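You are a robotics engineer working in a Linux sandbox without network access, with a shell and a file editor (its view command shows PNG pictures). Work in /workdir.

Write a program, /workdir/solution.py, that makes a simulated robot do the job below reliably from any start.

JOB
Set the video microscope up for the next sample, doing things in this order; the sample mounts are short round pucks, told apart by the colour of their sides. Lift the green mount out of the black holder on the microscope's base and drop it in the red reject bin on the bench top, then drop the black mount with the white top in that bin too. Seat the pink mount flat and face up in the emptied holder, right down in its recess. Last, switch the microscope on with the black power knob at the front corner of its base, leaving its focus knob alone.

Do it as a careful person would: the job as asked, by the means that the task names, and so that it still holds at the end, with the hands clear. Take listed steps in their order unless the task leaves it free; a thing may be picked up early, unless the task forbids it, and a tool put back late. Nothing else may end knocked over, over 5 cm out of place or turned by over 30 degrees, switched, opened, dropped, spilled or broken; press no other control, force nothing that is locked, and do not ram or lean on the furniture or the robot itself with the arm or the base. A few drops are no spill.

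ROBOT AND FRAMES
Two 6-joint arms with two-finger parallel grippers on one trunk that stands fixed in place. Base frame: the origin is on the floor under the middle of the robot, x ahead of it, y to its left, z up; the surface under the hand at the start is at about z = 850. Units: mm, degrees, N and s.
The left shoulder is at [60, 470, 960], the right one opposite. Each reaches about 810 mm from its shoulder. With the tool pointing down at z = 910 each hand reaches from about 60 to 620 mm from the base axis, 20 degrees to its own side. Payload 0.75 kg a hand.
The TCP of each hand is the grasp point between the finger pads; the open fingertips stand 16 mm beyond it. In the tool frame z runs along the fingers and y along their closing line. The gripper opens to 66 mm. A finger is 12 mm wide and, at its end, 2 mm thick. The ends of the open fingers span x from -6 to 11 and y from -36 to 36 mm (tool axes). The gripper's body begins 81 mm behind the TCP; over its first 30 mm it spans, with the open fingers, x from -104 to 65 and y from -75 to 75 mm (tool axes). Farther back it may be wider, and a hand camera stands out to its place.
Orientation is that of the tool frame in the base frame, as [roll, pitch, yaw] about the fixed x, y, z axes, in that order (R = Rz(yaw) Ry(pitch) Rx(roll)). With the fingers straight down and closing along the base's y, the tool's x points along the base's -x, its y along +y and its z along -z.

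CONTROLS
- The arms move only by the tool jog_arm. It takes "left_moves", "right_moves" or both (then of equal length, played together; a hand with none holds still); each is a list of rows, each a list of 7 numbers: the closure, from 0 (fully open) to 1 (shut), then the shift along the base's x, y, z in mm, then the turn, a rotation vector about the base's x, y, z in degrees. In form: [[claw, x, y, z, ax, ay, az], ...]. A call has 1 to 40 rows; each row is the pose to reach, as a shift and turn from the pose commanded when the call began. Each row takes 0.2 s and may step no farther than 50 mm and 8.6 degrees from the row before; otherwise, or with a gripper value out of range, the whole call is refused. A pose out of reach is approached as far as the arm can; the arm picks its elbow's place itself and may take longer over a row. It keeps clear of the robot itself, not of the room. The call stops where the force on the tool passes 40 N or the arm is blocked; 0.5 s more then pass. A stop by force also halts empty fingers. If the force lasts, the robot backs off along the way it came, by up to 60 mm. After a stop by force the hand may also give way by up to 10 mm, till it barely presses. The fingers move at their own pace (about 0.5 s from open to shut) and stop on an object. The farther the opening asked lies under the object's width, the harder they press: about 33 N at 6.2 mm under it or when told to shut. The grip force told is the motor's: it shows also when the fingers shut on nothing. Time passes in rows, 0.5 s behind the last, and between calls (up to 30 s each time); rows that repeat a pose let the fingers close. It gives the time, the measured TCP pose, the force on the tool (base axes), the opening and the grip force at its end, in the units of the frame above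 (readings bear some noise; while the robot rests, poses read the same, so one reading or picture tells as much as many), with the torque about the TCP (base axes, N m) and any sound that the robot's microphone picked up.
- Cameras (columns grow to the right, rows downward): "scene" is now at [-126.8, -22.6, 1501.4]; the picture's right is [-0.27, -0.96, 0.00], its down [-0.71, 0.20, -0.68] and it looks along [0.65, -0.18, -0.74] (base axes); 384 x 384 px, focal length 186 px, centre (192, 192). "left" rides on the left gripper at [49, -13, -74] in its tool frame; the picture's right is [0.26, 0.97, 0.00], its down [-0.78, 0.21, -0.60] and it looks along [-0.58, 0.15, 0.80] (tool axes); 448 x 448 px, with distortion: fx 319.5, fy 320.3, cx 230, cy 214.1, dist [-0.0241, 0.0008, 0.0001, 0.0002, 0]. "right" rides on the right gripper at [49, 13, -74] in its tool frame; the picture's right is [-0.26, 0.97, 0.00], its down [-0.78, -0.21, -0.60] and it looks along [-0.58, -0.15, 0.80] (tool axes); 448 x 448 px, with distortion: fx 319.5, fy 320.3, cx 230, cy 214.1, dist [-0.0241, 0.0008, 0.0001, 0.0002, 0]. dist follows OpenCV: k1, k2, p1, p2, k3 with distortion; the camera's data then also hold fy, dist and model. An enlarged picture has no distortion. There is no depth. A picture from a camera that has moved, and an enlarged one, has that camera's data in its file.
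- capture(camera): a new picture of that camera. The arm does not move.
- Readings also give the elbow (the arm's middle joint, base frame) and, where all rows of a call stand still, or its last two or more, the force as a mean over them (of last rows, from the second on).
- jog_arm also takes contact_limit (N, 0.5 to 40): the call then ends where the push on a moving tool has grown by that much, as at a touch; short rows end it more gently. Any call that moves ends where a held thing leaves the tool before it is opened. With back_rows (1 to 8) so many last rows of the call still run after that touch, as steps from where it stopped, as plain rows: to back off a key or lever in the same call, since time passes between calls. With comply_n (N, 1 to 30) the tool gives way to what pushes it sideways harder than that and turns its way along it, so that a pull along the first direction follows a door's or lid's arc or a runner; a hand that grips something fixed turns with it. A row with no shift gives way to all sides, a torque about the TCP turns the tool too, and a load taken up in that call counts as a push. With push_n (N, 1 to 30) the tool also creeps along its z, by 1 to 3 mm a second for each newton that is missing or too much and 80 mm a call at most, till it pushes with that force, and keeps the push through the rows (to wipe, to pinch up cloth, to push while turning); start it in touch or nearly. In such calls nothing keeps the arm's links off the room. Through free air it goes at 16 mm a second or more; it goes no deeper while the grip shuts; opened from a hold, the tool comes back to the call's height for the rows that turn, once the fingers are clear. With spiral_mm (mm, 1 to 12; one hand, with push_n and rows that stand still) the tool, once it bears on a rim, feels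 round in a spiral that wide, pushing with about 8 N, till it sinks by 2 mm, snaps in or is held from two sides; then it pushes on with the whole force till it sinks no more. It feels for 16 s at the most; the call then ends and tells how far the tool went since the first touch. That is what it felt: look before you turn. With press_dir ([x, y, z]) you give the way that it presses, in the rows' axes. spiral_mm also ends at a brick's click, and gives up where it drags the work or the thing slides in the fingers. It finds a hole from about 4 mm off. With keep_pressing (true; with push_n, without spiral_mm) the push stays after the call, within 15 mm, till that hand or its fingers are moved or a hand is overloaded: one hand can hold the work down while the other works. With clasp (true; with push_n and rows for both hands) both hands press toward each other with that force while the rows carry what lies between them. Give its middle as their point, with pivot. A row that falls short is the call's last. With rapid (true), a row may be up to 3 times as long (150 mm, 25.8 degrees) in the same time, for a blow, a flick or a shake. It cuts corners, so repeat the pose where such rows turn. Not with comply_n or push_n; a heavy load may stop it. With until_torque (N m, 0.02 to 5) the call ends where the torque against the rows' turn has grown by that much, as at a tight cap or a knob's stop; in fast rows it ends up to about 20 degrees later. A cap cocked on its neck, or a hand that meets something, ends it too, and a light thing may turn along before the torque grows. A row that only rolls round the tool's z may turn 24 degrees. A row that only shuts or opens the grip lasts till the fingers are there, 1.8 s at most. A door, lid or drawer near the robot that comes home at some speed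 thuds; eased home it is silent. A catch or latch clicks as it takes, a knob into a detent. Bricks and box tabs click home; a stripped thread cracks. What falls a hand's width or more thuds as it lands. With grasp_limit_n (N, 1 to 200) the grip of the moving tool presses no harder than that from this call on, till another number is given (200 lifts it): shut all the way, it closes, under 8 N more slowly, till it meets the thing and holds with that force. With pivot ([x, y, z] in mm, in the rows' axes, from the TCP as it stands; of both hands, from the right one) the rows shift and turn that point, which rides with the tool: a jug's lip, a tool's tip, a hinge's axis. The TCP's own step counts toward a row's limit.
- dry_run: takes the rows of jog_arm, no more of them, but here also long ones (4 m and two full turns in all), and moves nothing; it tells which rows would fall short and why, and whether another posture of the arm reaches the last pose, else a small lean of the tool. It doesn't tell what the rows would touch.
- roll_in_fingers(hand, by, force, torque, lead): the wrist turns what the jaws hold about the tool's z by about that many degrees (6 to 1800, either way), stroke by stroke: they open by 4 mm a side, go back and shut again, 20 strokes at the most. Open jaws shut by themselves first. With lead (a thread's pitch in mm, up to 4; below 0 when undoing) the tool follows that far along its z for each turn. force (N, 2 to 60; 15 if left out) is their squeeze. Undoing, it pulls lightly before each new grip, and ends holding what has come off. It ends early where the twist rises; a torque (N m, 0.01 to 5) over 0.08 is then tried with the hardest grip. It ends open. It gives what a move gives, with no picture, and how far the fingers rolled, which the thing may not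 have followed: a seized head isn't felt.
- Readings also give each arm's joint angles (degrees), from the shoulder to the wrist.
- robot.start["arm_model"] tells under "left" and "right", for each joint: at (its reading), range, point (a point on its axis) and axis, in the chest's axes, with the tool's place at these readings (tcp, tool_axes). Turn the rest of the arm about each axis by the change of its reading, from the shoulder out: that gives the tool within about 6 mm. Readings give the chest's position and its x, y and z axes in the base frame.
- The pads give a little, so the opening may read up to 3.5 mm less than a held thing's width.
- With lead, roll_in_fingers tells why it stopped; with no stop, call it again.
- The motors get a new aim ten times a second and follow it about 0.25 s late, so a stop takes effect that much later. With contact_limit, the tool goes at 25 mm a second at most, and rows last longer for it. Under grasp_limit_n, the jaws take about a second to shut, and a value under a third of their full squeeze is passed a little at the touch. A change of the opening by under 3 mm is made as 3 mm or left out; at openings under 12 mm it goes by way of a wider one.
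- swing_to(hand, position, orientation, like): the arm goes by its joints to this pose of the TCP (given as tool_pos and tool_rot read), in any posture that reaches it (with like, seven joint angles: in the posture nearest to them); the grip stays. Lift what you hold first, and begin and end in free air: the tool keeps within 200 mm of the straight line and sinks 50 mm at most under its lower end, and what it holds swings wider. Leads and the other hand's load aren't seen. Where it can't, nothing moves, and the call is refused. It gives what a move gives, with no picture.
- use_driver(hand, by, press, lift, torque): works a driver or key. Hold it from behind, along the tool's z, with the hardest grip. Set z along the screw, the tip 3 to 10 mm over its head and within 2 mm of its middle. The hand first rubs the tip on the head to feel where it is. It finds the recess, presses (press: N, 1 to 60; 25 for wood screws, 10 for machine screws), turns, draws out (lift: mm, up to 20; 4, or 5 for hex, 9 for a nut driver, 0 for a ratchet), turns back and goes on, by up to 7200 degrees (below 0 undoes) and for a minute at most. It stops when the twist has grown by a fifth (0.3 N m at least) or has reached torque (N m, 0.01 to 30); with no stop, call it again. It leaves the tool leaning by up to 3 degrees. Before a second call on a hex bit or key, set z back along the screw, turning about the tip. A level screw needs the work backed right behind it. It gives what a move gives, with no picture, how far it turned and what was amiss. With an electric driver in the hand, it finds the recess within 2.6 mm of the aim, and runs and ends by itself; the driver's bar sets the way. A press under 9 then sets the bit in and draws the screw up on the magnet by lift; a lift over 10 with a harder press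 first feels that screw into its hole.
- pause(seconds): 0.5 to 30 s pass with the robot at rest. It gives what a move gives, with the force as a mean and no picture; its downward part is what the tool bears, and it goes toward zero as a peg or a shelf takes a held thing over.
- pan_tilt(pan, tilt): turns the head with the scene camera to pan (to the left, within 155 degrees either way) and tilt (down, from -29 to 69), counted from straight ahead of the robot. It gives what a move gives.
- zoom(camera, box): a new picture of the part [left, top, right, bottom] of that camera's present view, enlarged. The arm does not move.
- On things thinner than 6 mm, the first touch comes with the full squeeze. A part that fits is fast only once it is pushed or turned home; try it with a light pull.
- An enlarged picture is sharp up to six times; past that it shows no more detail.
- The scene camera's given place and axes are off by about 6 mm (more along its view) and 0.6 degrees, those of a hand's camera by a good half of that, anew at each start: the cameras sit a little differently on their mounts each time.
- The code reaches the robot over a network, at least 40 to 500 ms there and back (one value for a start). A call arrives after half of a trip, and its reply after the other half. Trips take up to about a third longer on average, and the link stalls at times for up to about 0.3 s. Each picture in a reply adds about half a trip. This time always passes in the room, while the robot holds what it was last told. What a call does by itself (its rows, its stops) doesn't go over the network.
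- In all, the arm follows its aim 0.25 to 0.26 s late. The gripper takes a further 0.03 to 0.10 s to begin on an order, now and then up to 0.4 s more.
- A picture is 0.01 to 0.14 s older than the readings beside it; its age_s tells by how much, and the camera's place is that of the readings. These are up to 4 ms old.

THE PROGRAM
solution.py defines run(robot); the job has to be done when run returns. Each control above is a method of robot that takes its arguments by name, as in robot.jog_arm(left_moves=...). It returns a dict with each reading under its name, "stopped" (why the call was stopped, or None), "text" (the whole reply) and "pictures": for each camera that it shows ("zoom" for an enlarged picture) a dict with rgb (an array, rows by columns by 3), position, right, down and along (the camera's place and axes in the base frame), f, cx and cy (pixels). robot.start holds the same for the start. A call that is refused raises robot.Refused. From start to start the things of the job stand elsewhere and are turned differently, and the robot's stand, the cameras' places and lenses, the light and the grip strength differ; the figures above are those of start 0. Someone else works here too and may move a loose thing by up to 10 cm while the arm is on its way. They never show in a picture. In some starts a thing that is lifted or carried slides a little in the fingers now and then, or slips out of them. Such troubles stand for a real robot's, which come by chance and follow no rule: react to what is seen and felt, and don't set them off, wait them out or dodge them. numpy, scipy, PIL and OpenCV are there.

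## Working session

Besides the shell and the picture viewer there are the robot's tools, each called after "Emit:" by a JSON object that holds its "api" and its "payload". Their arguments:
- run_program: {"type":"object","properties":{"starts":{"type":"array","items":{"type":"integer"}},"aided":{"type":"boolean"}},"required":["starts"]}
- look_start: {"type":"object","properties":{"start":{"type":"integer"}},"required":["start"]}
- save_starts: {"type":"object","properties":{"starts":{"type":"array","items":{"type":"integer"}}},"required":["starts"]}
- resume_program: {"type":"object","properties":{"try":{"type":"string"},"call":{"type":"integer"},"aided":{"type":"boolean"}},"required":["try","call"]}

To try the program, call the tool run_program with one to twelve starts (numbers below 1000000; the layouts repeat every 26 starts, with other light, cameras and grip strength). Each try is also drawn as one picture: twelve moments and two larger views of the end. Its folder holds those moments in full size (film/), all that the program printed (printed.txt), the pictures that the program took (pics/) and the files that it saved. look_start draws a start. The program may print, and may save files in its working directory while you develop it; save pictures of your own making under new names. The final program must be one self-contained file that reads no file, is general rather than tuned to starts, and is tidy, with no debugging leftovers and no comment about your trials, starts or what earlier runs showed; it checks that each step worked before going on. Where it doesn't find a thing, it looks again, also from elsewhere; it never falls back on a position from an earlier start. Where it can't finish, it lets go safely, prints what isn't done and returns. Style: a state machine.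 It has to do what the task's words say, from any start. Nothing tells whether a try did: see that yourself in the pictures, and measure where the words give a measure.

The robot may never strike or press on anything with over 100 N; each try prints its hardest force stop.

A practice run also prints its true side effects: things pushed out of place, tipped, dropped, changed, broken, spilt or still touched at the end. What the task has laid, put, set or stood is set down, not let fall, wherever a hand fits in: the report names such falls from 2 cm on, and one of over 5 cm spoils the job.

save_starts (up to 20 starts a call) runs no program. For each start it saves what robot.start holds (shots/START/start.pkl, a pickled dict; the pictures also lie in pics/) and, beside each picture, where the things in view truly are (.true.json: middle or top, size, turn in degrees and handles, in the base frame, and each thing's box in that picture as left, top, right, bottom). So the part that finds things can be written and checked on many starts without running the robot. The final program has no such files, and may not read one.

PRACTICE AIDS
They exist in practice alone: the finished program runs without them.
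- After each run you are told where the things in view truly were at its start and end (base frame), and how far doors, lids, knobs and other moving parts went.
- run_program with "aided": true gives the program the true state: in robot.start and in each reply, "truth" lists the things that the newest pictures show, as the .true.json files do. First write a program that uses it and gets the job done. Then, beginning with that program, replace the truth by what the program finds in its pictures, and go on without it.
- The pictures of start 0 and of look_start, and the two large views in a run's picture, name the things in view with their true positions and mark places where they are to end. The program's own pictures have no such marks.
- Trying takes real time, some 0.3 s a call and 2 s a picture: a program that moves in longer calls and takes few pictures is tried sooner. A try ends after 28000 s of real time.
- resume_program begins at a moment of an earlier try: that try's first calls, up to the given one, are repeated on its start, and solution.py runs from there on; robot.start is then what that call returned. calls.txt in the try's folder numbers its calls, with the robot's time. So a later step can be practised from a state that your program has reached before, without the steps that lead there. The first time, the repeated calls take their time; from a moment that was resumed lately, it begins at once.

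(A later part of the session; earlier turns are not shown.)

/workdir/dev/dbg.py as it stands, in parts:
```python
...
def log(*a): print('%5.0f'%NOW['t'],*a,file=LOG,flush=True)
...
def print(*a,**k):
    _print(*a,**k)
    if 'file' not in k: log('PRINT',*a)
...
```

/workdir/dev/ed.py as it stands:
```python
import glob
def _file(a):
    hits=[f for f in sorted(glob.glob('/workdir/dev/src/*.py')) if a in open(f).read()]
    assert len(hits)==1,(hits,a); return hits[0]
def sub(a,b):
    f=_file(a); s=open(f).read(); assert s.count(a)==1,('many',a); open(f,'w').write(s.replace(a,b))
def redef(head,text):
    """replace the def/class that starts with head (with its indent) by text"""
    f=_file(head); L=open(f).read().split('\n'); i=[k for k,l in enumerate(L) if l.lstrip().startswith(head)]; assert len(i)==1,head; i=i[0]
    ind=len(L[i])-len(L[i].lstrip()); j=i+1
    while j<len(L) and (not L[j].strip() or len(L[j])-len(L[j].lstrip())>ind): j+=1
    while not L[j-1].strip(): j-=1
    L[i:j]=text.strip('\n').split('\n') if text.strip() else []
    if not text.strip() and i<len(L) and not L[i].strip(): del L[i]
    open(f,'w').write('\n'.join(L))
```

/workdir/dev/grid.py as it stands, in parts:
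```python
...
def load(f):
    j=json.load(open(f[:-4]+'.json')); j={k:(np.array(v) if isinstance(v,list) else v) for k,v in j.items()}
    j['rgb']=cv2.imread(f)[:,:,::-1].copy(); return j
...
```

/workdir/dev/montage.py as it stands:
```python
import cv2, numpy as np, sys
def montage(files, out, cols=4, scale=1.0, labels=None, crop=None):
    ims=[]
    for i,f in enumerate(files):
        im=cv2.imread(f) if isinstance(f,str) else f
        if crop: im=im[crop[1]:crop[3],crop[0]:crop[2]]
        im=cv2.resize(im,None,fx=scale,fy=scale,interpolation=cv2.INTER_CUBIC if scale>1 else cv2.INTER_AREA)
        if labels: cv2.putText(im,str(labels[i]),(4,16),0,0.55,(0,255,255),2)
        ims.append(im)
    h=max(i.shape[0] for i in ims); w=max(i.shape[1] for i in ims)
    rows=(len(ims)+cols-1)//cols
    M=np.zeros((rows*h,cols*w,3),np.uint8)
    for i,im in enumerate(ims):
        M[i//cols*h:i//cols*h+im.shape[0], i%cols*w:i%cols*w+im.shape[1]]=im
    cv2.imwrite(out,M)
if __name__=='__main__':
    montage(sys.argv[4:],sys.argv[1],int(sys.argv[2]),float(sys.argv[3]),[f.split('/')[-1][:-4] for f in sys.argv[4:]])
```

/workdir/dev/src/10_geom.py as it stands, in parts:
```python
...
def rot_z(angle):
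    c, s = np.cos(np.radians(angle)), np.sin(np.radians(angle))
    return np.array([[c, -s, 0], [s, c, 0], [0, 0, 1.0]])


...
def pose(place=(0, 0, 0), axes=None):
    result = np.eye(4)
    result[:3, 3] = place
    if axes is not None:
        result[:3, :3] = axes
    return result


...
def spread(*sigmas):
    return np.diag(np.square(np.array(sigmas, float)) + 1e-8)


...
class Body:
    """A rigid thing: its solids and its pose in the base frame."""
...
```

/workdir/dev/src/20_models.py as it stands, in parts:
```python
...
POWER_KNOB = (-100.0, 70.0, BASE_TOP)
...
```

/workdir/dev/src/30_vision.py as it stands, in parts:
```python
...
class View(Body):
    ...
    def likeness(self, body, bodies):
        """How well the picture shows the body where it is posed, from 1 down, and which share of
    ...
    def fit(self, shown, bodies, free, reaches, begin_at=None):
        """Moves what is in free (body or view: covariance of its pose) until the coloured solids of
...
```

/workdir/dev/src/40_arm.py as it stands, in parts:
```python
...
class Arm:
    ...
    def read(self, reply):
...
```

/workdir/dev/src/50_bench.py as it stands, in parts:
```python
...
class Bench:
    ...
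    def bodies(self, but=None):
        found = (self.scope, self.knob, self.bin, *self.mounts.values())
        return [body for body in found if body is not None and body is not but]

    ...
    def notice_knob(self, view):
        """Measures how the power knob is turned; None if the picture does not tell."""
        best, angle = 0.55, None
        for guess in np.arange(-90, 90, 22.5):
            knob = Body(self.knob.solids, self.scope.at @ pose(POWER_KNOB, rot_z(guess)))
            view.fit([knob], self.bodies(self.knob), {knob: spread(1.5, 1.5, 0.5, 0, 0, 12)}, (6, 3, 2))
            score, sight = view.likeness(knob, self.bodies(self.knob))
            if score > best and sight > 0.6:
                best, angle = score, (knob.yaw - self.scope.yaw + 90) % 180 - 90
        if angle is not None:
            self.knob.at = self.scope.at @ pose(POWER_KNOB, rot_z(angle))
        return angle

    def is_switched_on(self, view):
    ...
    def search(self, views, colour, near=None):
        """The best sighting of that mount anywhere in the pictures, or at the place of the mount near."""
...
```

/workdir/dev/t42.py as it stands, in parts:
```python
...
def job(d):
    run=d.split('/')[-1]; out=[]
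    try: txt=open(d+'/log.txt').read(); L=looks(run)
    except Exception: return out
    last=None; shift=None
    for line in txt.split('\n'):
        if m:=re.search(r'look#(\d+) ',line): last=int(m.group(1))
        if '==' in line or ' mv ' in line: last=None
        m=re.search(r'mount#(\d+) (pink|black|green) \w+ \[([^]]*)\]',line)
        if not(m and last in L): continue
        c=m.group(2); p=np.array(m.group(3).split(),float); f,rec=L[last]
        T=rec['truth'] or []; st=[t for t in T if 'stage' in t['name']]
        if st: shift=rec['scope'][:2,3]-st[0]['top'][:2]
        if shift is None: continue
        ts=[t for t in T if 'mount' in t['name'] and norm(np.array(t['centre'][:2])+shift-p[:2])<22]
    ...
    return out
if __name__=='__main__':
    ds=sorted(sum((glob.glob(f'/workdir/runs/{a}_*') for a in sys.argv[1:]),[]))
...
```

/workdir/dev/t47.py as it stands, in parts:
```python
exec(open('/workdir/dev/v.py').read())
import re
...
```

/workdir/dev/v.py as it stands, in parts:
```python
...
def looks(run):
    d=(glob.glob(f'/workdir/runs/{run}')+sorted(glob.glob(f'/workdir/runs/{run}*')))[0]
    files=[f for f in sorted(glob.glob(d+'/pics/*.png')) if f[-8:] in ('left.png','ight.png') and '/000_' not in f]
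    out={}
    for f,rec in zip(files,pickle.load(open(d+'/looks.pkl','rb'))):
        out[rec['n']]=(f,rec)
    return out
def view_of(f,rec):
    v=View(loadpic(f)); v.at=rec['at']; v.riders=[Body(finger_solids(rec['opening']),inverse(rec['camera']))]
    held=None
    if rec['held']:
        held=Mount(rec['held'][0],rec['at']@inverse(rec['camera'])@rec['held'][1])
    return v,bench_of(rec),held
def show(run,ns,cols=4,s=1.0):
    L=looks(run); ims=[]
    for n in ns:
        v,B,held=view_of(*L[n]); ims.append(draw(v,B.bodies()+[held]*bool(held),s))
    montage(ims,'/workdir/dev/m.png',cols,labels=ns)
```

```bash
cd /workdir/dev; tail -45 ../runs/027_start1207/log.txt | cut -c1-240; grep -n "no longer" -B12 ../runs/027_start1207/log.txt | cut -c1-240 | head -40; cat dbg.py | head -80
```

```text
  445 == LOOK call 240 step 3 real 779
  445 snap Can't pickle <class '<run_path>.Trouble'>: import of module '<run_path>' failed
  450   mv l 489mm -> [ 285.8  558.2 1195.5] az20 t2 err [-4.2 -1.8 15.5] dq [-0.61, -0.85, -2.45, 0.89, 1.28, 0.09] F [1, -1, -11] w47.5
  450    mount#242 pink pink [727.8 239.  904.1] z1.000
  450 == SWITCH_ON call 242 step 3 real 785
  450 snap Can't pickle <class '<run_path>.Trouble'>: import of module '<run_path>' failed
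  453   open l 30.0 -> 30.5
  457   mv l 492mm -> [635.6 314.9 951.6] az-66 t33 err [  6.3   2.8 -12.3] dq [-0.12, 2.62, -2.77, -1.17, 1.21, 1.03] F [-26, 3, -5] w30.5
  459   look#246 l anch True corr [ 1.  -1.   0.8  0.2  0.3 -0.5] 
  459    knob#246 57.47748106779224
  459 PRINT SWITCH_ON: the power knob stands at another angle than was thought
  459 == RECOVER call 246 step 3 real 795
  459 snap Can't pickle <class '<run_path>.Trouble'>: import of module '<run_path>' failed
  463   open l 48 -> 47.5
  466   open r 50.5 -> 50.5
  466 == LOOK call 250 step 3 real 802
  466 snap Can't pickle <class '<run_path>.Trouble'>: import of module '<run_path>' failed
  470   mv l 491mm -> [ 286.1  558.  1194.3] az20 t2 err [-3.9 -2.  14.3] dq [0.74, -0.94, -2.13, -0.83, 1.0, 0.15] F [1, -1, -10] w47.5
  470    mount#252 pink pink [727.7 239.  904.1] z1.000
  470 == SWITCH_ON call 252 step 3 real 808
  470 snap Can't pickle <class '<run_path>.Trouble'>: import of module '<run_path>' failed
  474   open l 30.0 -> 30.5
  478   mv l 492mm -> [633.6 309.5 953.8] az57 t33 err [  5.2   1.3 -10.1] dq [-0.71, 1.74, -1.72, 1.37, -0.05, -1.5] F [-27, 13, -5] w30.5
  480   look#256 l anch False corr [-1.1  0.1  0.2 -0.2 -0.2  0.2] 
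  480    knob#256 44.83689387226727
  483   mv l 16mm -> [628.5 309.2 938.6] az58 t34 err [0.1 1.  4.8] dq [0.03, -0.47, 0.13, -0.41, 0.08, 0.18] F [29, -15, 1] w30.5
  484   look#259 l anch True corr [ 0.2  0.9 -0.9  0.1 -0.   0. ] 
  486   mv l 6mm -> [628.6 307.1 932.2] az58 t34 err [ 0.2 -1.2 -1.6] dq [-0.0, 0.28, -0.33, 0.38, 0.08, 0.25] F [-25, 14, -4] w30.5
  487   look#262 l anch True corr [ 0.4 -0.6 -0.   0.1 -0.   0.1] 
  489   mv l 3mm -> [630.1 308.1 934.5] az58 t34 err [ 1.7 -0.2  0.7] dq [-0.05, 0.29, -0.62, -0.01, 0.11, -0.15] F [26, -14, 0] w30.5
  490   look#265 l anch True corr [-0.3  0.3  0.1  0.1  0.1 -0. ] 
  493   mv l 22mm -> [627.6 308.9 913.2] az57 t34 err [-0.8  0.6 -0.7] dq [0.02, -0.27, 0.69, -0.24, -0.38, -0.03] F [8, -3, 7] w30.5
  495   open l 0 -> 12.5
  507   SOUND ['heard: click']
  507   mv l 6mm -> [631.9 313.  913.7] az-50 t34 err [ 0.8 -0.1 -0.1] dq [-0.06, 0.83, -1.6, -0.23, 1.47, 1.33] F [-31, 2, -2] w11.2
  509   open l 30.0 -> 30.2
  511   mv l 57mm -> [635.5 312.3 971.3] az-50 t35 err [ 2.3 -0.4  6.9] dq [-0.09, 0.05, -1.17, 0.29, 0.44, 0.34] F [-6, 0, -9] w30.2
  512   look#273 l anch True corr [ 0.2 -0.6  3.2  0.1 -0.  -0.1] 
  512    knob#273 None
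  518   mv l 478mm -> [ 286.1  559.6 1186.8] az20 t2 err [-3.9 -0.4  6.8] dq [-0.17, -1.5, -0.05, -0.08, -0.55, -0.17] F [1, -1, -10] w30.2
  518    knob#275 -46.89867280646753
  518 == FINISH call 275 step 4 real 874
  518 snap Can't pickle <class '<run_path>.Trouble'>: import of module '<run_path>' failed
  518 PRINT The job is done.
  518 end calls 275 real 874 [[0.15, 1.46, 0.47, 0.14, 0.13, 0.1], [0.12, 1.38, 0.81, 0.33, 0.2, 0.41]]
119-  196 == PICK call 108 step 1 real 392
120-  196    route left bench c17.6 az0 t30 58.0 [513.2 188.6 873.9]
121-  196 snap Can't pickle <class '<run_path>.Trouble'>: import of module '<run_path>' failed
122-  210   open l 58.0 -> 57.5
123-  215   mv l 473mm -> [467.9 189.2 948.1] az1 t29 err [-0.4  0.7 -3.7] dq [-0.11, 0.56, -0.38, 0.54, 0.69, -0.15] F [-12, 11, 0] w57.5
124-  216   look#112 l anch True corr [ 0.1 -0.1  1.5  0.3 -0.1 -0.1] 
125-  216    bin#113 [672.2 -83.6 850. ] 85
126-  216    mount#113 black black [512.9 188.2 862.9] z1.000
127-  220   mv l 57mm -> [497.9 186.1 901.9] az0 t31 err [ 0.8 -2.1  2.1] dq [0.13, -0.13, -0.04, -0.31, -0.41, 0.35] F [-8, 6, 3] w57.5
128-  221   mv l 4mm -> [497.9 188.4 898.6] az-0 t30 err [ 0.7  0.2 -1.3] dq [-0.16, 0.2, -0.14, 0.38, -0.06, -0.67] F [-11, 8, 0] w57.5
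129-  222   look#117 l anch True corr [-0.2 -0.2 -0.   0.2 -0.1  0.1] 
130-  222    mount#117 black None
131:  222 PRINT PICK: the black mount is no longer there
# ---- development wrapper (not part of the final program) ----
import pickle, time, traceback
np.set_printoptions(precision=1, suppress=True, linewidth=220)
LOG=open('log.txt','w'); NOW={'t':0,'n':0,'pic':None,'truth':None,'t0':time.time()}; REC=[]
def log(*a): print('%5.0f'%NOW['t'],*a,file=LOG,flush=True)
_print=print
class Spy:
    def __init__(s,r): s._r=r; s.start=r.start; s.Refused=r.Refused
    def __getattr__(s,n):
        f=getattr(s._r,n)
        def g(**k):
            NOW['n']+=1
            r=f(**k); NOW['t']=r.get('t',NOW['t']); NOW['r']=r if 't' in r else NOW.get('r')
            if r.get('truth'): NOW['truth']=r['truth']
            if r.get('stopped'): log('  STOP',n,r['stopped'])
            snd=[l for l in r.get('text','').split('\n') if 'sound' in l.lower() or 'heard' in l.lower()]
            if snd: log('  SOUND',snd)
            return r
        return g
def wrap(cls,name,after,before=None):
    f=getattr(cls,name)
    def g(self,*a,**k):
        pre=before(self,*a,**k) if before else None
        r=f(self,*a,**k); after(self,r,pre,*a,**k); return r
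    setattr(cls,name,g)
def ax(at): return 'az%.0f t%.0f'%(bearing(np.cross(at[:3,1],UP)),angle_between(at[:3,2],-UP))
def md(m): return 'None' if m is None else '%s %s z%.3f'%(m.colour,m.place,m.axis[2])
for st in State:
    if st is not State.END:
        wrap(Job,st.name.lower(),lambda s,r,p:None,lambda s,st=st:(log('==',st.name,'call',NOW['n'],'step',s.step,'real %.0f'%(time.time()-NOW['t0'])),SNAP(s,st)))
def SNAP(job,st):
    if st in (State.PICK,): log('   route',job.route.arm.side,job.route.goal,'c%.1f'%job.route.cost,ax(job.route.at),job.route.opening,job.route.at[:3,3])
    keep=lambda o:{k:v for k,v in o.__dict__.items() if k not in ('robot','arms','bench','planner','overview','route','hand_shapes','first_view')}
    try:
        route=job.route and {k:(v.side if k=='arm' else v) for k,v in job.route.__dict__.items() if k!='there'}
        flat=lambda b:b and (getattr(b,'colour',None),b.at)
        B=job.bench
        SNAPS.append(dict(state=st.name,call=NOW['n'],job=keep(job),route=route,arms=[{**keep(a),'held':flat(a.held)} for a in job.arms],
            bench=dict(scope=flat(B.scope),knob=flat(B.knob),bin=flat(B.bin),mounts={c:flat(m) for c,m in B.mounts.items()},fix=B.scene_fix)))
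        pickle.dump(SNAPS,open('snaps.pkl','wb'))
    except Exception as e: log('snap',e)
SNAPS=[]
def after_follow(s,r,pre,path,*a,**k):
    e=step_between(s.true_pose(path[-1]),s.at); R=NOW['r']
    log('  mv',s.side[0],'%.0fmm'%norm(pre[:3,3]-s.at[:3,3]),'->',s.at[:3,3],ax(s.at),'err',e[:3],'dq',np.round(s.joints-path[-1],2).tolist(),'F',np.round(R[s.side+'_contact_force']).astype(int).tolist(),'w%.1f'%s.opening)
wrap(Arm,'follow',after_follow,lambda s,*a,**k:s.at)
wrap(Arm,'set_opening',lambda s,r,p,o:log('  open',s.side[0],o,'->',s.opening))
def after_look(s,v,pre,arm):
    log('  look#%d'%NOW['n'],arm.side[0],'anch',v.anchored,'corr',step_between(pre,arm.at),('held %.2f %s tilt %.1f'%(v.held_score,arm.held.place,angle_between((arm.at@arm.held.at)[:3,2],UP))+' at %s'%s.scope.local((arm.at@arm.held.at)[:3,3])) if arm.held else '')
    REC.append(dict(n=NOW['n'],at=v.at,camera=arm.camera,opening=arm.opening,held=arm.held and (arm.held.colour,arm.held.at),scope=s.scope.at,knob=s.knob.at,bin=s.bin and s.bin.at,mounts={c:m.at for c,m in s.mounts.items()},truth=NOW['truth'],joints=arm.joints,side=arm.side))
    pickle.dump(REC,open('looks.pkl','wb'))
wrap(Bench,'look',after_look,lambda s,arm:arm.at)
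wrap(Bench,'notice_mount',lambda s,r,p,v,c:log('   mount#%d'%NOW['n'],c,md(r)))
wrap(Bench,'notice_bin',lambda s,r,p,v:r and log('   bin#%d'%NOW['n'],s.bin.place,'%.0f'%s.bin.yaw))
wrap(Bench,'notice_knob',lambda s,r,p,v:log('   knob#%d'%NOW['n'],r))
wrap(Bench,'scan',lambda s,r,p,c:log('   scan scope',s.scope.place,[md(m) for m in s.mounts.values()]))
wrap(Bench,'notice_in_bin',lambda s,r,p,v,c:log('   inbin#%d'%NOW['n'],r))
wrap(Bench,'is_seated',lambda s,r,p,v,c:log('   seated#%d'%NOW['n'],r))
def print(*a,**k):
    _print(*a,**k)
    if 'file' not in k: log('PRINT',*a)
def run(robot):
    job=Job(Spy(robot))
    try: job.run()
    except Exception:
        log(traceback.format_exc()); _print(traceback.format_exc()[-900:])
    log('end calls',NOW['n'],'real %.0f'%(time.time()-NOW['t0']),[a.slack.round(2).tolist() for a in job.arms])
```

```bash
cd /workdir/dev; grep -n "knob#" ../runs/027_start1207/log.txt; sed -n 131,175p ../runs/027_start1207/log.txt | grep -v snap | cut -c1-200; python3 - <<'P'
exec(open('v.py').read())
L=looks('027_start1207'); ks=sorted(L); print(ks)
i=ks.index(246)
show('027_start1207',[112,117,ks[i-1],246,256,259,265,273],4,0.85)
P
```

```text
5:   12    knob#7 45.383121617747236
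274:  438    knob#236 -65.83772935698273
289:  459    knob#246 57.47748106779224
304:  480    knob#256 44.83689387226727
318:  512    knob#273 None
320:  518    knob#275 -46.89867280646753
  222 PRINT PICK: the black mount is no longer there
  222 == RECOVER call 117 step 1 real 432
  227   open l 57.5 -> 57.5
  230   open r 50.2 -> 50.2
  230 == LOOK call 121 step 1 real 444
  235   mv l 513mm -> [ 290.3  559.7 1185. ] az20 t1 err [ 0.3 -0.3  5. ] dq [-0.34, 0.1, -1.13, 0.58, 0.53, 0.31] F [-10, -6, -15] w57.5
  235    bin#123 [672.2 -83.5 850. ] 85
  235    bin#126 [672.2 -83.6 850. ] 85
  235    scan scope [731.7 240.  850. ] ['pink [470.1 -57.7 863. ] z1.000', 'blue [521.4 409.  863. ] z1.000', 'black [507.8 261.7 863. ] z1.000']
  235 == PLAN call 126 step 1 real 457
  235 == PICK call 127 step 1 real 469
  235    route left bench c17.8 az15 t30 58.0 [507.  261.5 873.9]
  248   open l 58.0 -> 57.5
  253   mv l 428mm -> [463.1 247.6 949. ] az15 t30 err [-0.4 -2.2 -2.9] dq [0.23, 0.63, -0.47, 0.23, 0.42, -0.07] F [-11, 8, 0] w57.5
  254   look#131 l anch True corr [-0.2 -1.3 -1.2 -0.3 -0.5  0. ] 
  254    bin#132 [672.1 -83.5 850. ] 85
  254    mount#132 blue blue [518.9 407.2 862.9] z1.000
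  254    mount#132 black black [504.7 260.1 862.9] z1.000
  258   mv l 56mm -> [492.5 257.  901.6] az15 t30 err [2.7 1.  1.9] dq [-0.34, -0.08, -0.21, 0.06, -0.3, -0.24] F [-12, 6, 2] w57.5
  260   mv l 3mm -> [490.3 255.6 900.9] az15 t30 err [ 0.5 -0.4  1.2] dq [0.09, 0.02, -0.25, -0.18, 0.29, 0.25] F [0, 2, 3] w57.5
  261   look#136 l anch True corr [ 0.3  0.2 -1.6 -0.1 -0.1  0.1] 
  261    mount#136 black black [505.6 259.9 861.9] z1.000
  264   mv l 30mm -> [504.8 259.8 874.4] az15 t30 err [-0.5  0.3  1.7] dq [-0.14, -0.34, 0.09, 0.63, -0.04, -1.02] F [-12, 7, 3] w57.5
  265   look#139 l anch True corr [ 1.3 -0.4 -0.4  0.1 -0.3  0.1] 
  265    mount#139 black black [506.5 259.7 861.3] z1.000
  268   open l 0 -> 36.2
  269   mv l 15mm -> [507.9 257.8 889.3] az15 t30 err [ 1.1 -1.2  0.8] dq [0.02, 0.12, -0.36, 0.14, 0.06, 0.02] F [-2, 1, -12] w36.2
  271   mv l 30mm -> [501.6 257.5 918.2] az15 t30 err [-0.4 -0.3  1.1] dq [0.1, -0.09, -0.06, -0.06, 0.24, 0.19] F [0, 0, -10] w36.2
  271 == CARRY call 142 step 1 real 514
  273   look#144 l anch True corr [0.5 0.2 1.1 0.  0.1 0. ] held 0.84 [ 5.9  0.2 12.3] tilt 0.1 at [-228.6   18.9   55.8]
  273 == SET_DOWN call 144 step 1 real 518
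  279   mv l 233mm -> [478.6  26.  911.9] az-47 t29 err [ 0.6  2.5 -7.4] dq [-0.25, 0.31, 0.78, 0.25, -0.7, -0.67] F [-17, 19, -3] w36.2
  280   look#148 l anch False corr [ 0.1  0.2  0.7  0.2  0.2 -0.2] held 0.87 [ 6.1  0.1 11.5] tilt 0.2 at [-253.2 -213.3   49.6]
  283   mv l 24mm -> [482.4  18.6 890.2] az-47 t30 err [ 0.4 -0.8  0.2] dq [0.09, 0.03, -0.01, -0.3, -0.29, 0.58] F [-14, 16, 1] w36.2
  284   look#151 l anch False corr [ 0.2 -0.4  0.4 -0.1 -0.  -0. ] held 0.84 [ 6.   0.2 11.9] tilt 0.3 at [-249.  -221.5   27.2]
  287   mv l 15mm -> [481.2  19.  875.7] az-47 t29 err [-0.5 -0.6  0.9] dq [0.12, -0.04, -0.1, -0.25, 0.14, -0.15] F [2, -3, 6] w36.2
  288   look#154 l anch False corr [ 0.2  0.  -0.1 -0.1 -0.1 -0. ] held 0.85 [ 6.   0.2 12.1] tilt 0.2 at [-250.2 -220.7   12.2]
  291   open l 58.0 -> 58.2
  294   mv l 94mm -> [452.3  52.7 956.1] az-47 t29 err [1.1 0.8 4.5] dq [0.04, -0.31, -0.31, -0.68, 0.4, 0.76] F [16, -16, -1] w58.2
[14, 17, 20, 25, 28, 31, 39, 43, 46, 52, 56, 59, 62, 66, 71, 75, 80, 85, 88, 93, 97, 104, 112, 117, 131, 136, 139, 144, 148, 151, 154, 158, 163, 167, 170, 175, 179, 187, 194, 198, 201, 206, 209, 214, 219, 222, 225, 229, 236, 246, 256, 259, 262, 265, 273]
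```

View /workdir/dev/m.png

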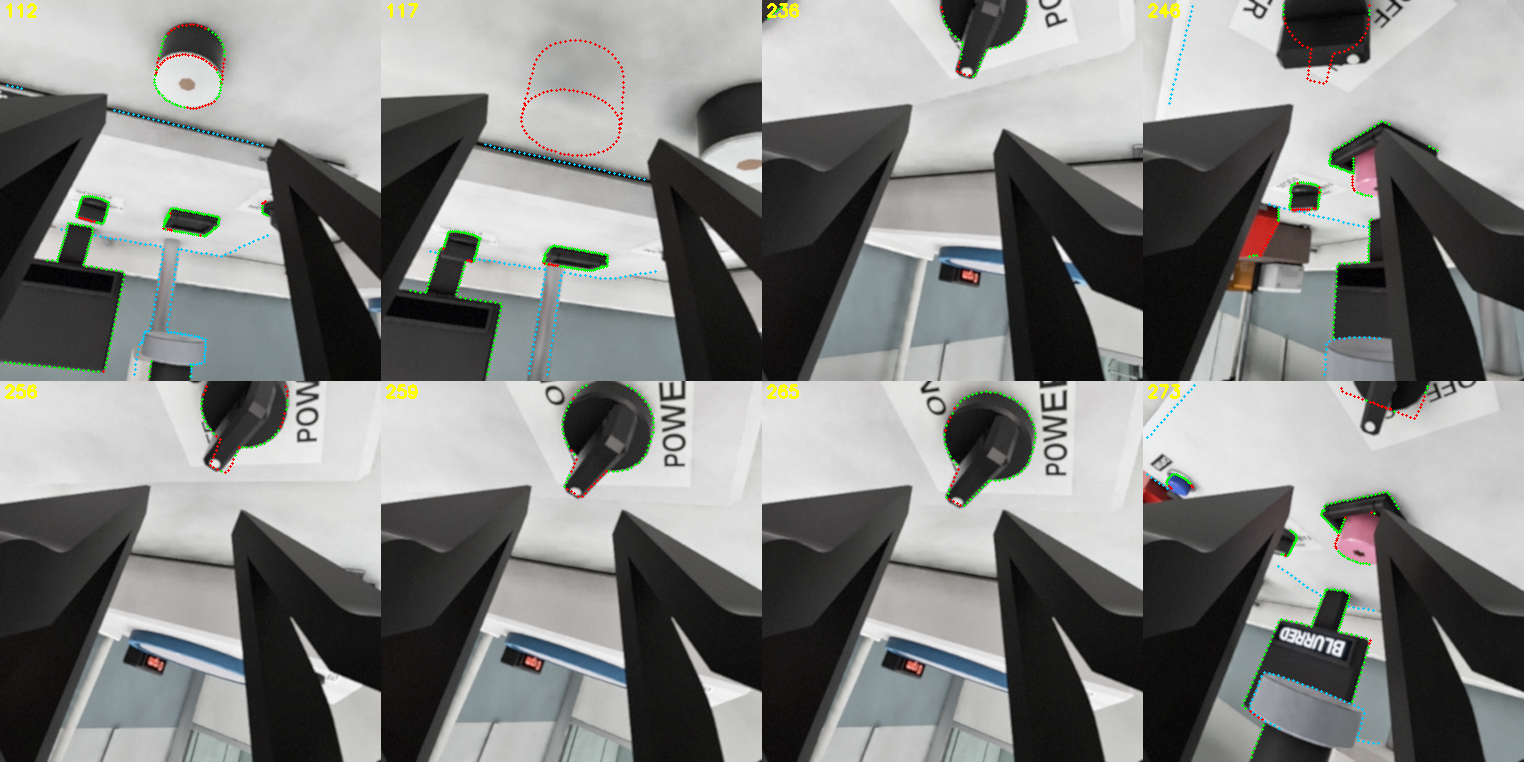

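```bash
cd /workdir/dev; cat > t61.py <<'P'
exec(open('/workdir/dev/v.py').read())
import re
from multiprocessing import Pool
def one(d):
    out=[]
    txt=open(d+'/log.txt').read(); L=looks(d.split('/')[-1])
    ks=[int(n) for n in re.findall(r'knob#(\d+)',txt)]
    click=None; last=0
    for l in txt.split('\n'):
        m=re.search(r'look#(\d+)',l)
        if m: last=int(m.group(1))
        if 'click' in l and 'SWITCH_ON' in txt[:txt.index(l)]: click=last
    for n in sorted(L):
        if n<min(k for k in ks if k>30): continue
        v,B,h=view_of(*L[n]); found=[]
        for guess in np.arange(-90, 90, 22.5):
            knob = Body(B.knob.solids, B.scope.at @ pose(POWER_KNOB, rot_z(guess)))
            m=v.fit([knob], B.bodies(B.knob), {knob: spread(1.5, 1.5, 0.5, 0, 0, 12)}, (6, 3, 2))
            found.append((*v.likeness(knob, B.bodies(B.knob)),m.share,(knob.yaw - B.scope.yaw + 90) % 180 - 90))
        out.append((d.split('/')[-1],n,n in ks,45 if click is None or n<=click else -45,found))
    return out
if __name__=='__main__':
    ds=sorted(glob.glob('/workdir/runs/02[257]_*'))
    with Pool(4) as p: R=sum(p.map(one,ds),[])
    pickle.dump(R,open('knobs.pkl','wb'))
    for d,n,used,t,f in R:
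        b=max(f); wrong=max([x for x in f if abs((x[3]-t+90)%180-90)>14],default=(0,0,0,0))
        if used: print(d,n,t,'best %.2f sight %.2f share %.2f ang %.0f'%b,'| wrong %.2f sight %.2f share %.2f ang %.0f'%wrong)
P
python3 t61.py
```

```text
022_start100 225 45 best 0.85 sight 1.00 share 0.61 ang 45 | wrong 0.82 sight 1.00 share 0.63 ang 68
022_start100 236 -45 best 0.89 sight 1.00 share 0.69 ang -45 | wrong 0.86 sight 1.00 share 0.64 ang -66
022_start101 152 45 best 0.93 sight 1.00 share 0.90 ang 47 | wrong 0.90 sight 1.00 share 0.83 ang 23
022_start101 166 -45 best 0.91 sight 1.00 share 0.77 ang -47 | wrong 0.87 sight 1.00 share 0.69 ang -19
022_start102 156 45 best 0.90 sight 1.00 share 0.77 ang 47 | wrong 0.86 sight 1.00 share 0.79 ang 70
022_start102 173 -45 best 0.91 sight 1.00 share 0.68 ang -43 | wrong 0.87 sight 1.00 share 0.69 ang -20
022_start103 167 45 best 0.91 sight 1.00 share 0.67 ang 46 | wrong 0.87 sight 1.00 share 0.53 ang 21
022_start103 181 -45 best 0.90 sight 0.69 share 0.62 ang -49 | wrong 0.86 sight 0.70 share 0.57 ang -23
022_start104 159 45 best 0.93 sight 1.00 share 0.82 ang 45 | wrong 0.89 sight 1.00 share 0.72 ang 71
022_start104 173 -45 best 0.91 sight 1.00 share 0.69 ang -42 | wrong 0.88 sight 1.00 share 0.66 ang -20
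022_start105 152 45 best 0.95 sight 1.00 share 0.92 ang 45 | wrong 0.90 sight 1.00 share 0.84 ang 69
022_start105 169 -45 best 0.95 sight 1.00 share 0.99 ang -44 | wrong 0.90 sight 1.00 share 0.80 ang -21
022_start106 143 45 best 0.92 sight 1.00 share 0.90 ang 47 | wrong 0.88 sight 1.00 share 0.79 ang 21
022_start106 160 -45 best 0.90 sight 1.00 share 0.73 ang -44 | wrong 0.87 sight 1.00 share 0.76 ang -23
022_start107 150 45 best 0.90 sight 1.00 share 0.79 ang 47 | wrong 0.86 sight 1.00 share 0.72 ang 20
022_start107 164 -45 best 0.87 sight 1.00 share 0.73 ang -46 | wrong 0.84 sight 1.00 share 0.68 ang -21
022_start108 142 45 best 0.86 sight 1.00 share 0.67 ang 44 | wrong 0.84 sight 1.00 share 0.73 ang 72
022_start108 159 -45 best 0.89 sight 1.00 share 0.60 ang -45 | wrong 0.86 sight 1.00 share 0.61 ang -67
022_start109 295 45 best 0.91 sight 0.98 share 0.60 ang 46 | wrong 0.87 sight 0.98 share 0.55 ang 19
022_start109 306 -45 best 0.92 sight 0.86 share 0.66 ang -42 | wrong 0.88 sight 0.86 share 0.51 ang -23
022_start110 196 45 best 0.89 sight 1.00 share 0.69 ang 45 | wrong 0.87 sight 1.00 share 0.63 ang 20
022_start110 210 -45 best 0.87 sight 1.00 share 0.62 ang -45 | wrong 0.85 sight 1.00 share 0.60 ang -21
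022_start111 149 45 best 0.89 sight 1.00 share 0.67 ang 42 | wrong 0.88 sight 1.00 share 0.71 ang 69
022_start111 159 -45 best 0.95 sight 0.78 share 0.82 ang -45 | wrong 0.88 sight 0.78 share 0.58 ang -21
025_start112 191 45 best 0.91 sight 1.00 share 0.85 ang 44 | wrong 0.86 sight 1.00 share 0.75 ang 21
025_start112 202 -45 best 0.93 sight 0.78 share 0.76 ang -42 | wrong 0.88 sight 0.78 share 0.66 ang -22
025_start113 170 45 best 0.89 sight 1.00 share 0.64 ang 43 | wrong 0.85 sight 1.00 share 0.64 ang 70
025_start113 183 -45 best 0.89 sight 1.00 share 0.62 ang -42 | wrong 0.86 sight 1.00 share 0.53 ang -20
025_start114 191 45 best 0.94 sight 0.51 share 0.80 ang 44 | wrong 0.85 sight 0.51 share 0.57 ang 67
025_start114 202 -45 best 0.89 sight 0.21 share 0.62 ang -48 | wrong 0.71 sight 0.25 share 0.43 ang -70
025_start115 208 45 best 0.92 sight 0.81 share 0.69 ang 42 | wrong 0.88 sight 0.83 share 0.58 ang 21
025_start115 222 -45 best 0.92 sight 0.69 share 0.68 ang -42 | wrong 0.86 sight 0.69 share 0.57 ang -23
025_start116 245 45 best 0.94 sight 1.00 share 0.95 ang 47 | wrong 0.88 sight 1.00 share 0.78 ang 20
025_start116 262 -45 best 0.94 sight 1.00 share 0.78 ang -42 | wrong 0.90 sight 1.00 share 0.62 ang -21
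025_start117 143 45 best 0.96 sight 0.98 share 0.84 ang 47 | wrong 0.91 sight 0.98 share 0.73 ang 68
025_start117 157 -45 best 0.94 sight 0.83 share 0.81 ang -44 | wrong 0.89 sight 0.83 share 0.55 ang -21
025_start118 184 45 best 0.93 sight 0.85 share 0.87 ang 46 | wrong 0.87 sight 0.85 share 0.66 ang 68
025_start118 201 -45 best 0.92 sight 0.47 share 0.74 ang -43 | wrong 0.81 sight 0.50 share 0.58 ang -69
025_start119 151 45 best 0.91 sight 1.00 share 0.77 ang 43 | wrong 0.88 sight 0.99 share 0.81 ang 69
025_start119 168 -45 best 0.95 sight 0.95 share 0.80 ang -46 | wrong 0.89 sight 0.95 share 0.63 ang -66
025_start120 167 45 best 0.88 sight 1.00 share 0.72 ang 47 | wrong 0.85 sight 1.00 share 0.70 ang 19
025_start120 178 -45 best 0.88 sight 1.00 share 0.73 ang -46 | wrong 0.85 sight 1.00 share 0.61 ang -69
025_start121 161 45 best 0.91 sight 1.00 share 0.83 ang 46 | wrong 0.87 sight 1.00 share 0.77 ang 21
025_start121 175 -45 best 0.91 sight 1.00 share 0.75 ang -42 | wrong 0.86 sight 1.00 share 0.76 ang -20
025_start122 145 45 best 0.87 sight 1.00 share 0.56 ang 44 | wrong 0.84 sight 1.00 share 0.51 ang 67
025_start122 157 -45 best 0.88 sight 1.00 share 0.63 ang -42 | wrong 0.86 sight 1.00 share 0.52 ang -21
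025_start135 211 45 best 0.93 sight 0.51 share 0.72 ang 43 | wrong 0.85 sight 0.54 share 0.54 ang 20
025_start135 225 -45 best 0.89 sight 0.37 share 0.61 ang -48 | wrong 0.77 sight 0.41 share 0.47 ang -71
027_start1207 236 45 best 0.95 sight 0.56 share 0.88 ang 46 | wrong 0.86 sight 0.56 share 0.58 ang 67
027_start1207 246 45 best 0.91 sight 0.68 share 0.38 ang 57 | wrong 0.87 sight 0.69 share 0.52 ang 23
027_start1207 256 45 best 0.95 sight 0.79 share 0.78 ang 45 | wrong 0.90 sight 0.77 share 0.55 ang 65
027_start1207 273 -45 best 0.92 sight 0.35 share 0.74 ang -46 | wrong 0.78 sight 0.35 share 0.50 ang -71
```

```bash
cd /workdir/dev; python3 - <<'P'
from ed import *
sub('''        best, angle = 0.55, None
        for guess in np.arange(-90, 90, 22.5):
            knob = Body(self.knob.solids, self.scope.at @ pose(POWER_KNOB, rot_z(guess)))
            view.fit([knob], self.bodies(self.knob), {knob: spread(1.5, 1.5, 0.5, 0, 0, 12)}, (6, 3, 2))
            score, sight = view.likeness(knob, self.bodies(self.knob))
            if score > best and sight > 0.6:
                best, angle = score, (knob.yaw - self.scope.yaw + 90) % 180 - 90
        if angle is not None:
            self.knob.at = self.scope.at @ pose(POWER_KNOB, rot_z(angle))
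        return angle
''','''        found, others = [], self.bodies(self.knob)
        for guess in np.arange(-90, 90, 22.5):
            knob = Body(self.knob.solids, self.scope.at @ pose(POWER_KNOB, rot_z(guess)))
            view.fit([knob], others, {knob: spread(1.5, 1.5, 0.5, 0, 0, 12)}, (6, 3, 2))
            found.append((*view.likeness(knob, others), (knob.yaw - self.scope.yaw + 90) % 180 - 90))
        score, sight, angle = max(found)
        if score < 0.55 or sight < 0.6:
            return None
        self.knob.at = self.scope.at @ pose(POWER_KNOB, rot_z(angle))
        return angle
''')
P
cat > t62.py <<'P'
exec(open('/workdir/dev/v.py').read())
R=pickle.load(open('knobs.pkl','rb')); errs=[];none=0
for d,n,used,t,f in R:
    s,si,sh,a=max(f)
    if s<.55 or si<.6: none+=1; continue
    e=(a-t+90)%180-90; errs.append(e)
    if abs(e)>6: print(d,n,used,t,'%.2f %.2f %.2f %.0f'%(s,si,sh,a))
print(len(errs),'read,',none,'not told; sd',np.std(errs))
P
python3 t62.py; grep -h "knob#" ../runs/02[25]_*/log.txt | awk '{split($2,a,"#"); if (a[2]<30) print $3}' | cut -c1-5 | tr '\n' ' '
```

```text
027_start1207 246 True 45 0.91 0.68 0.38 57
96 read, 7 not told; sd 2.0546498388901457
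45.10 45.72 44.47 44.34 44.69 45.83 45.64 44.98 45.58 45.10 44.34 41.03 45.30 44.69 39.77 42.90 45.21 39.16 44.94 44.16 44.18 45.58 44.86 46.00 
```

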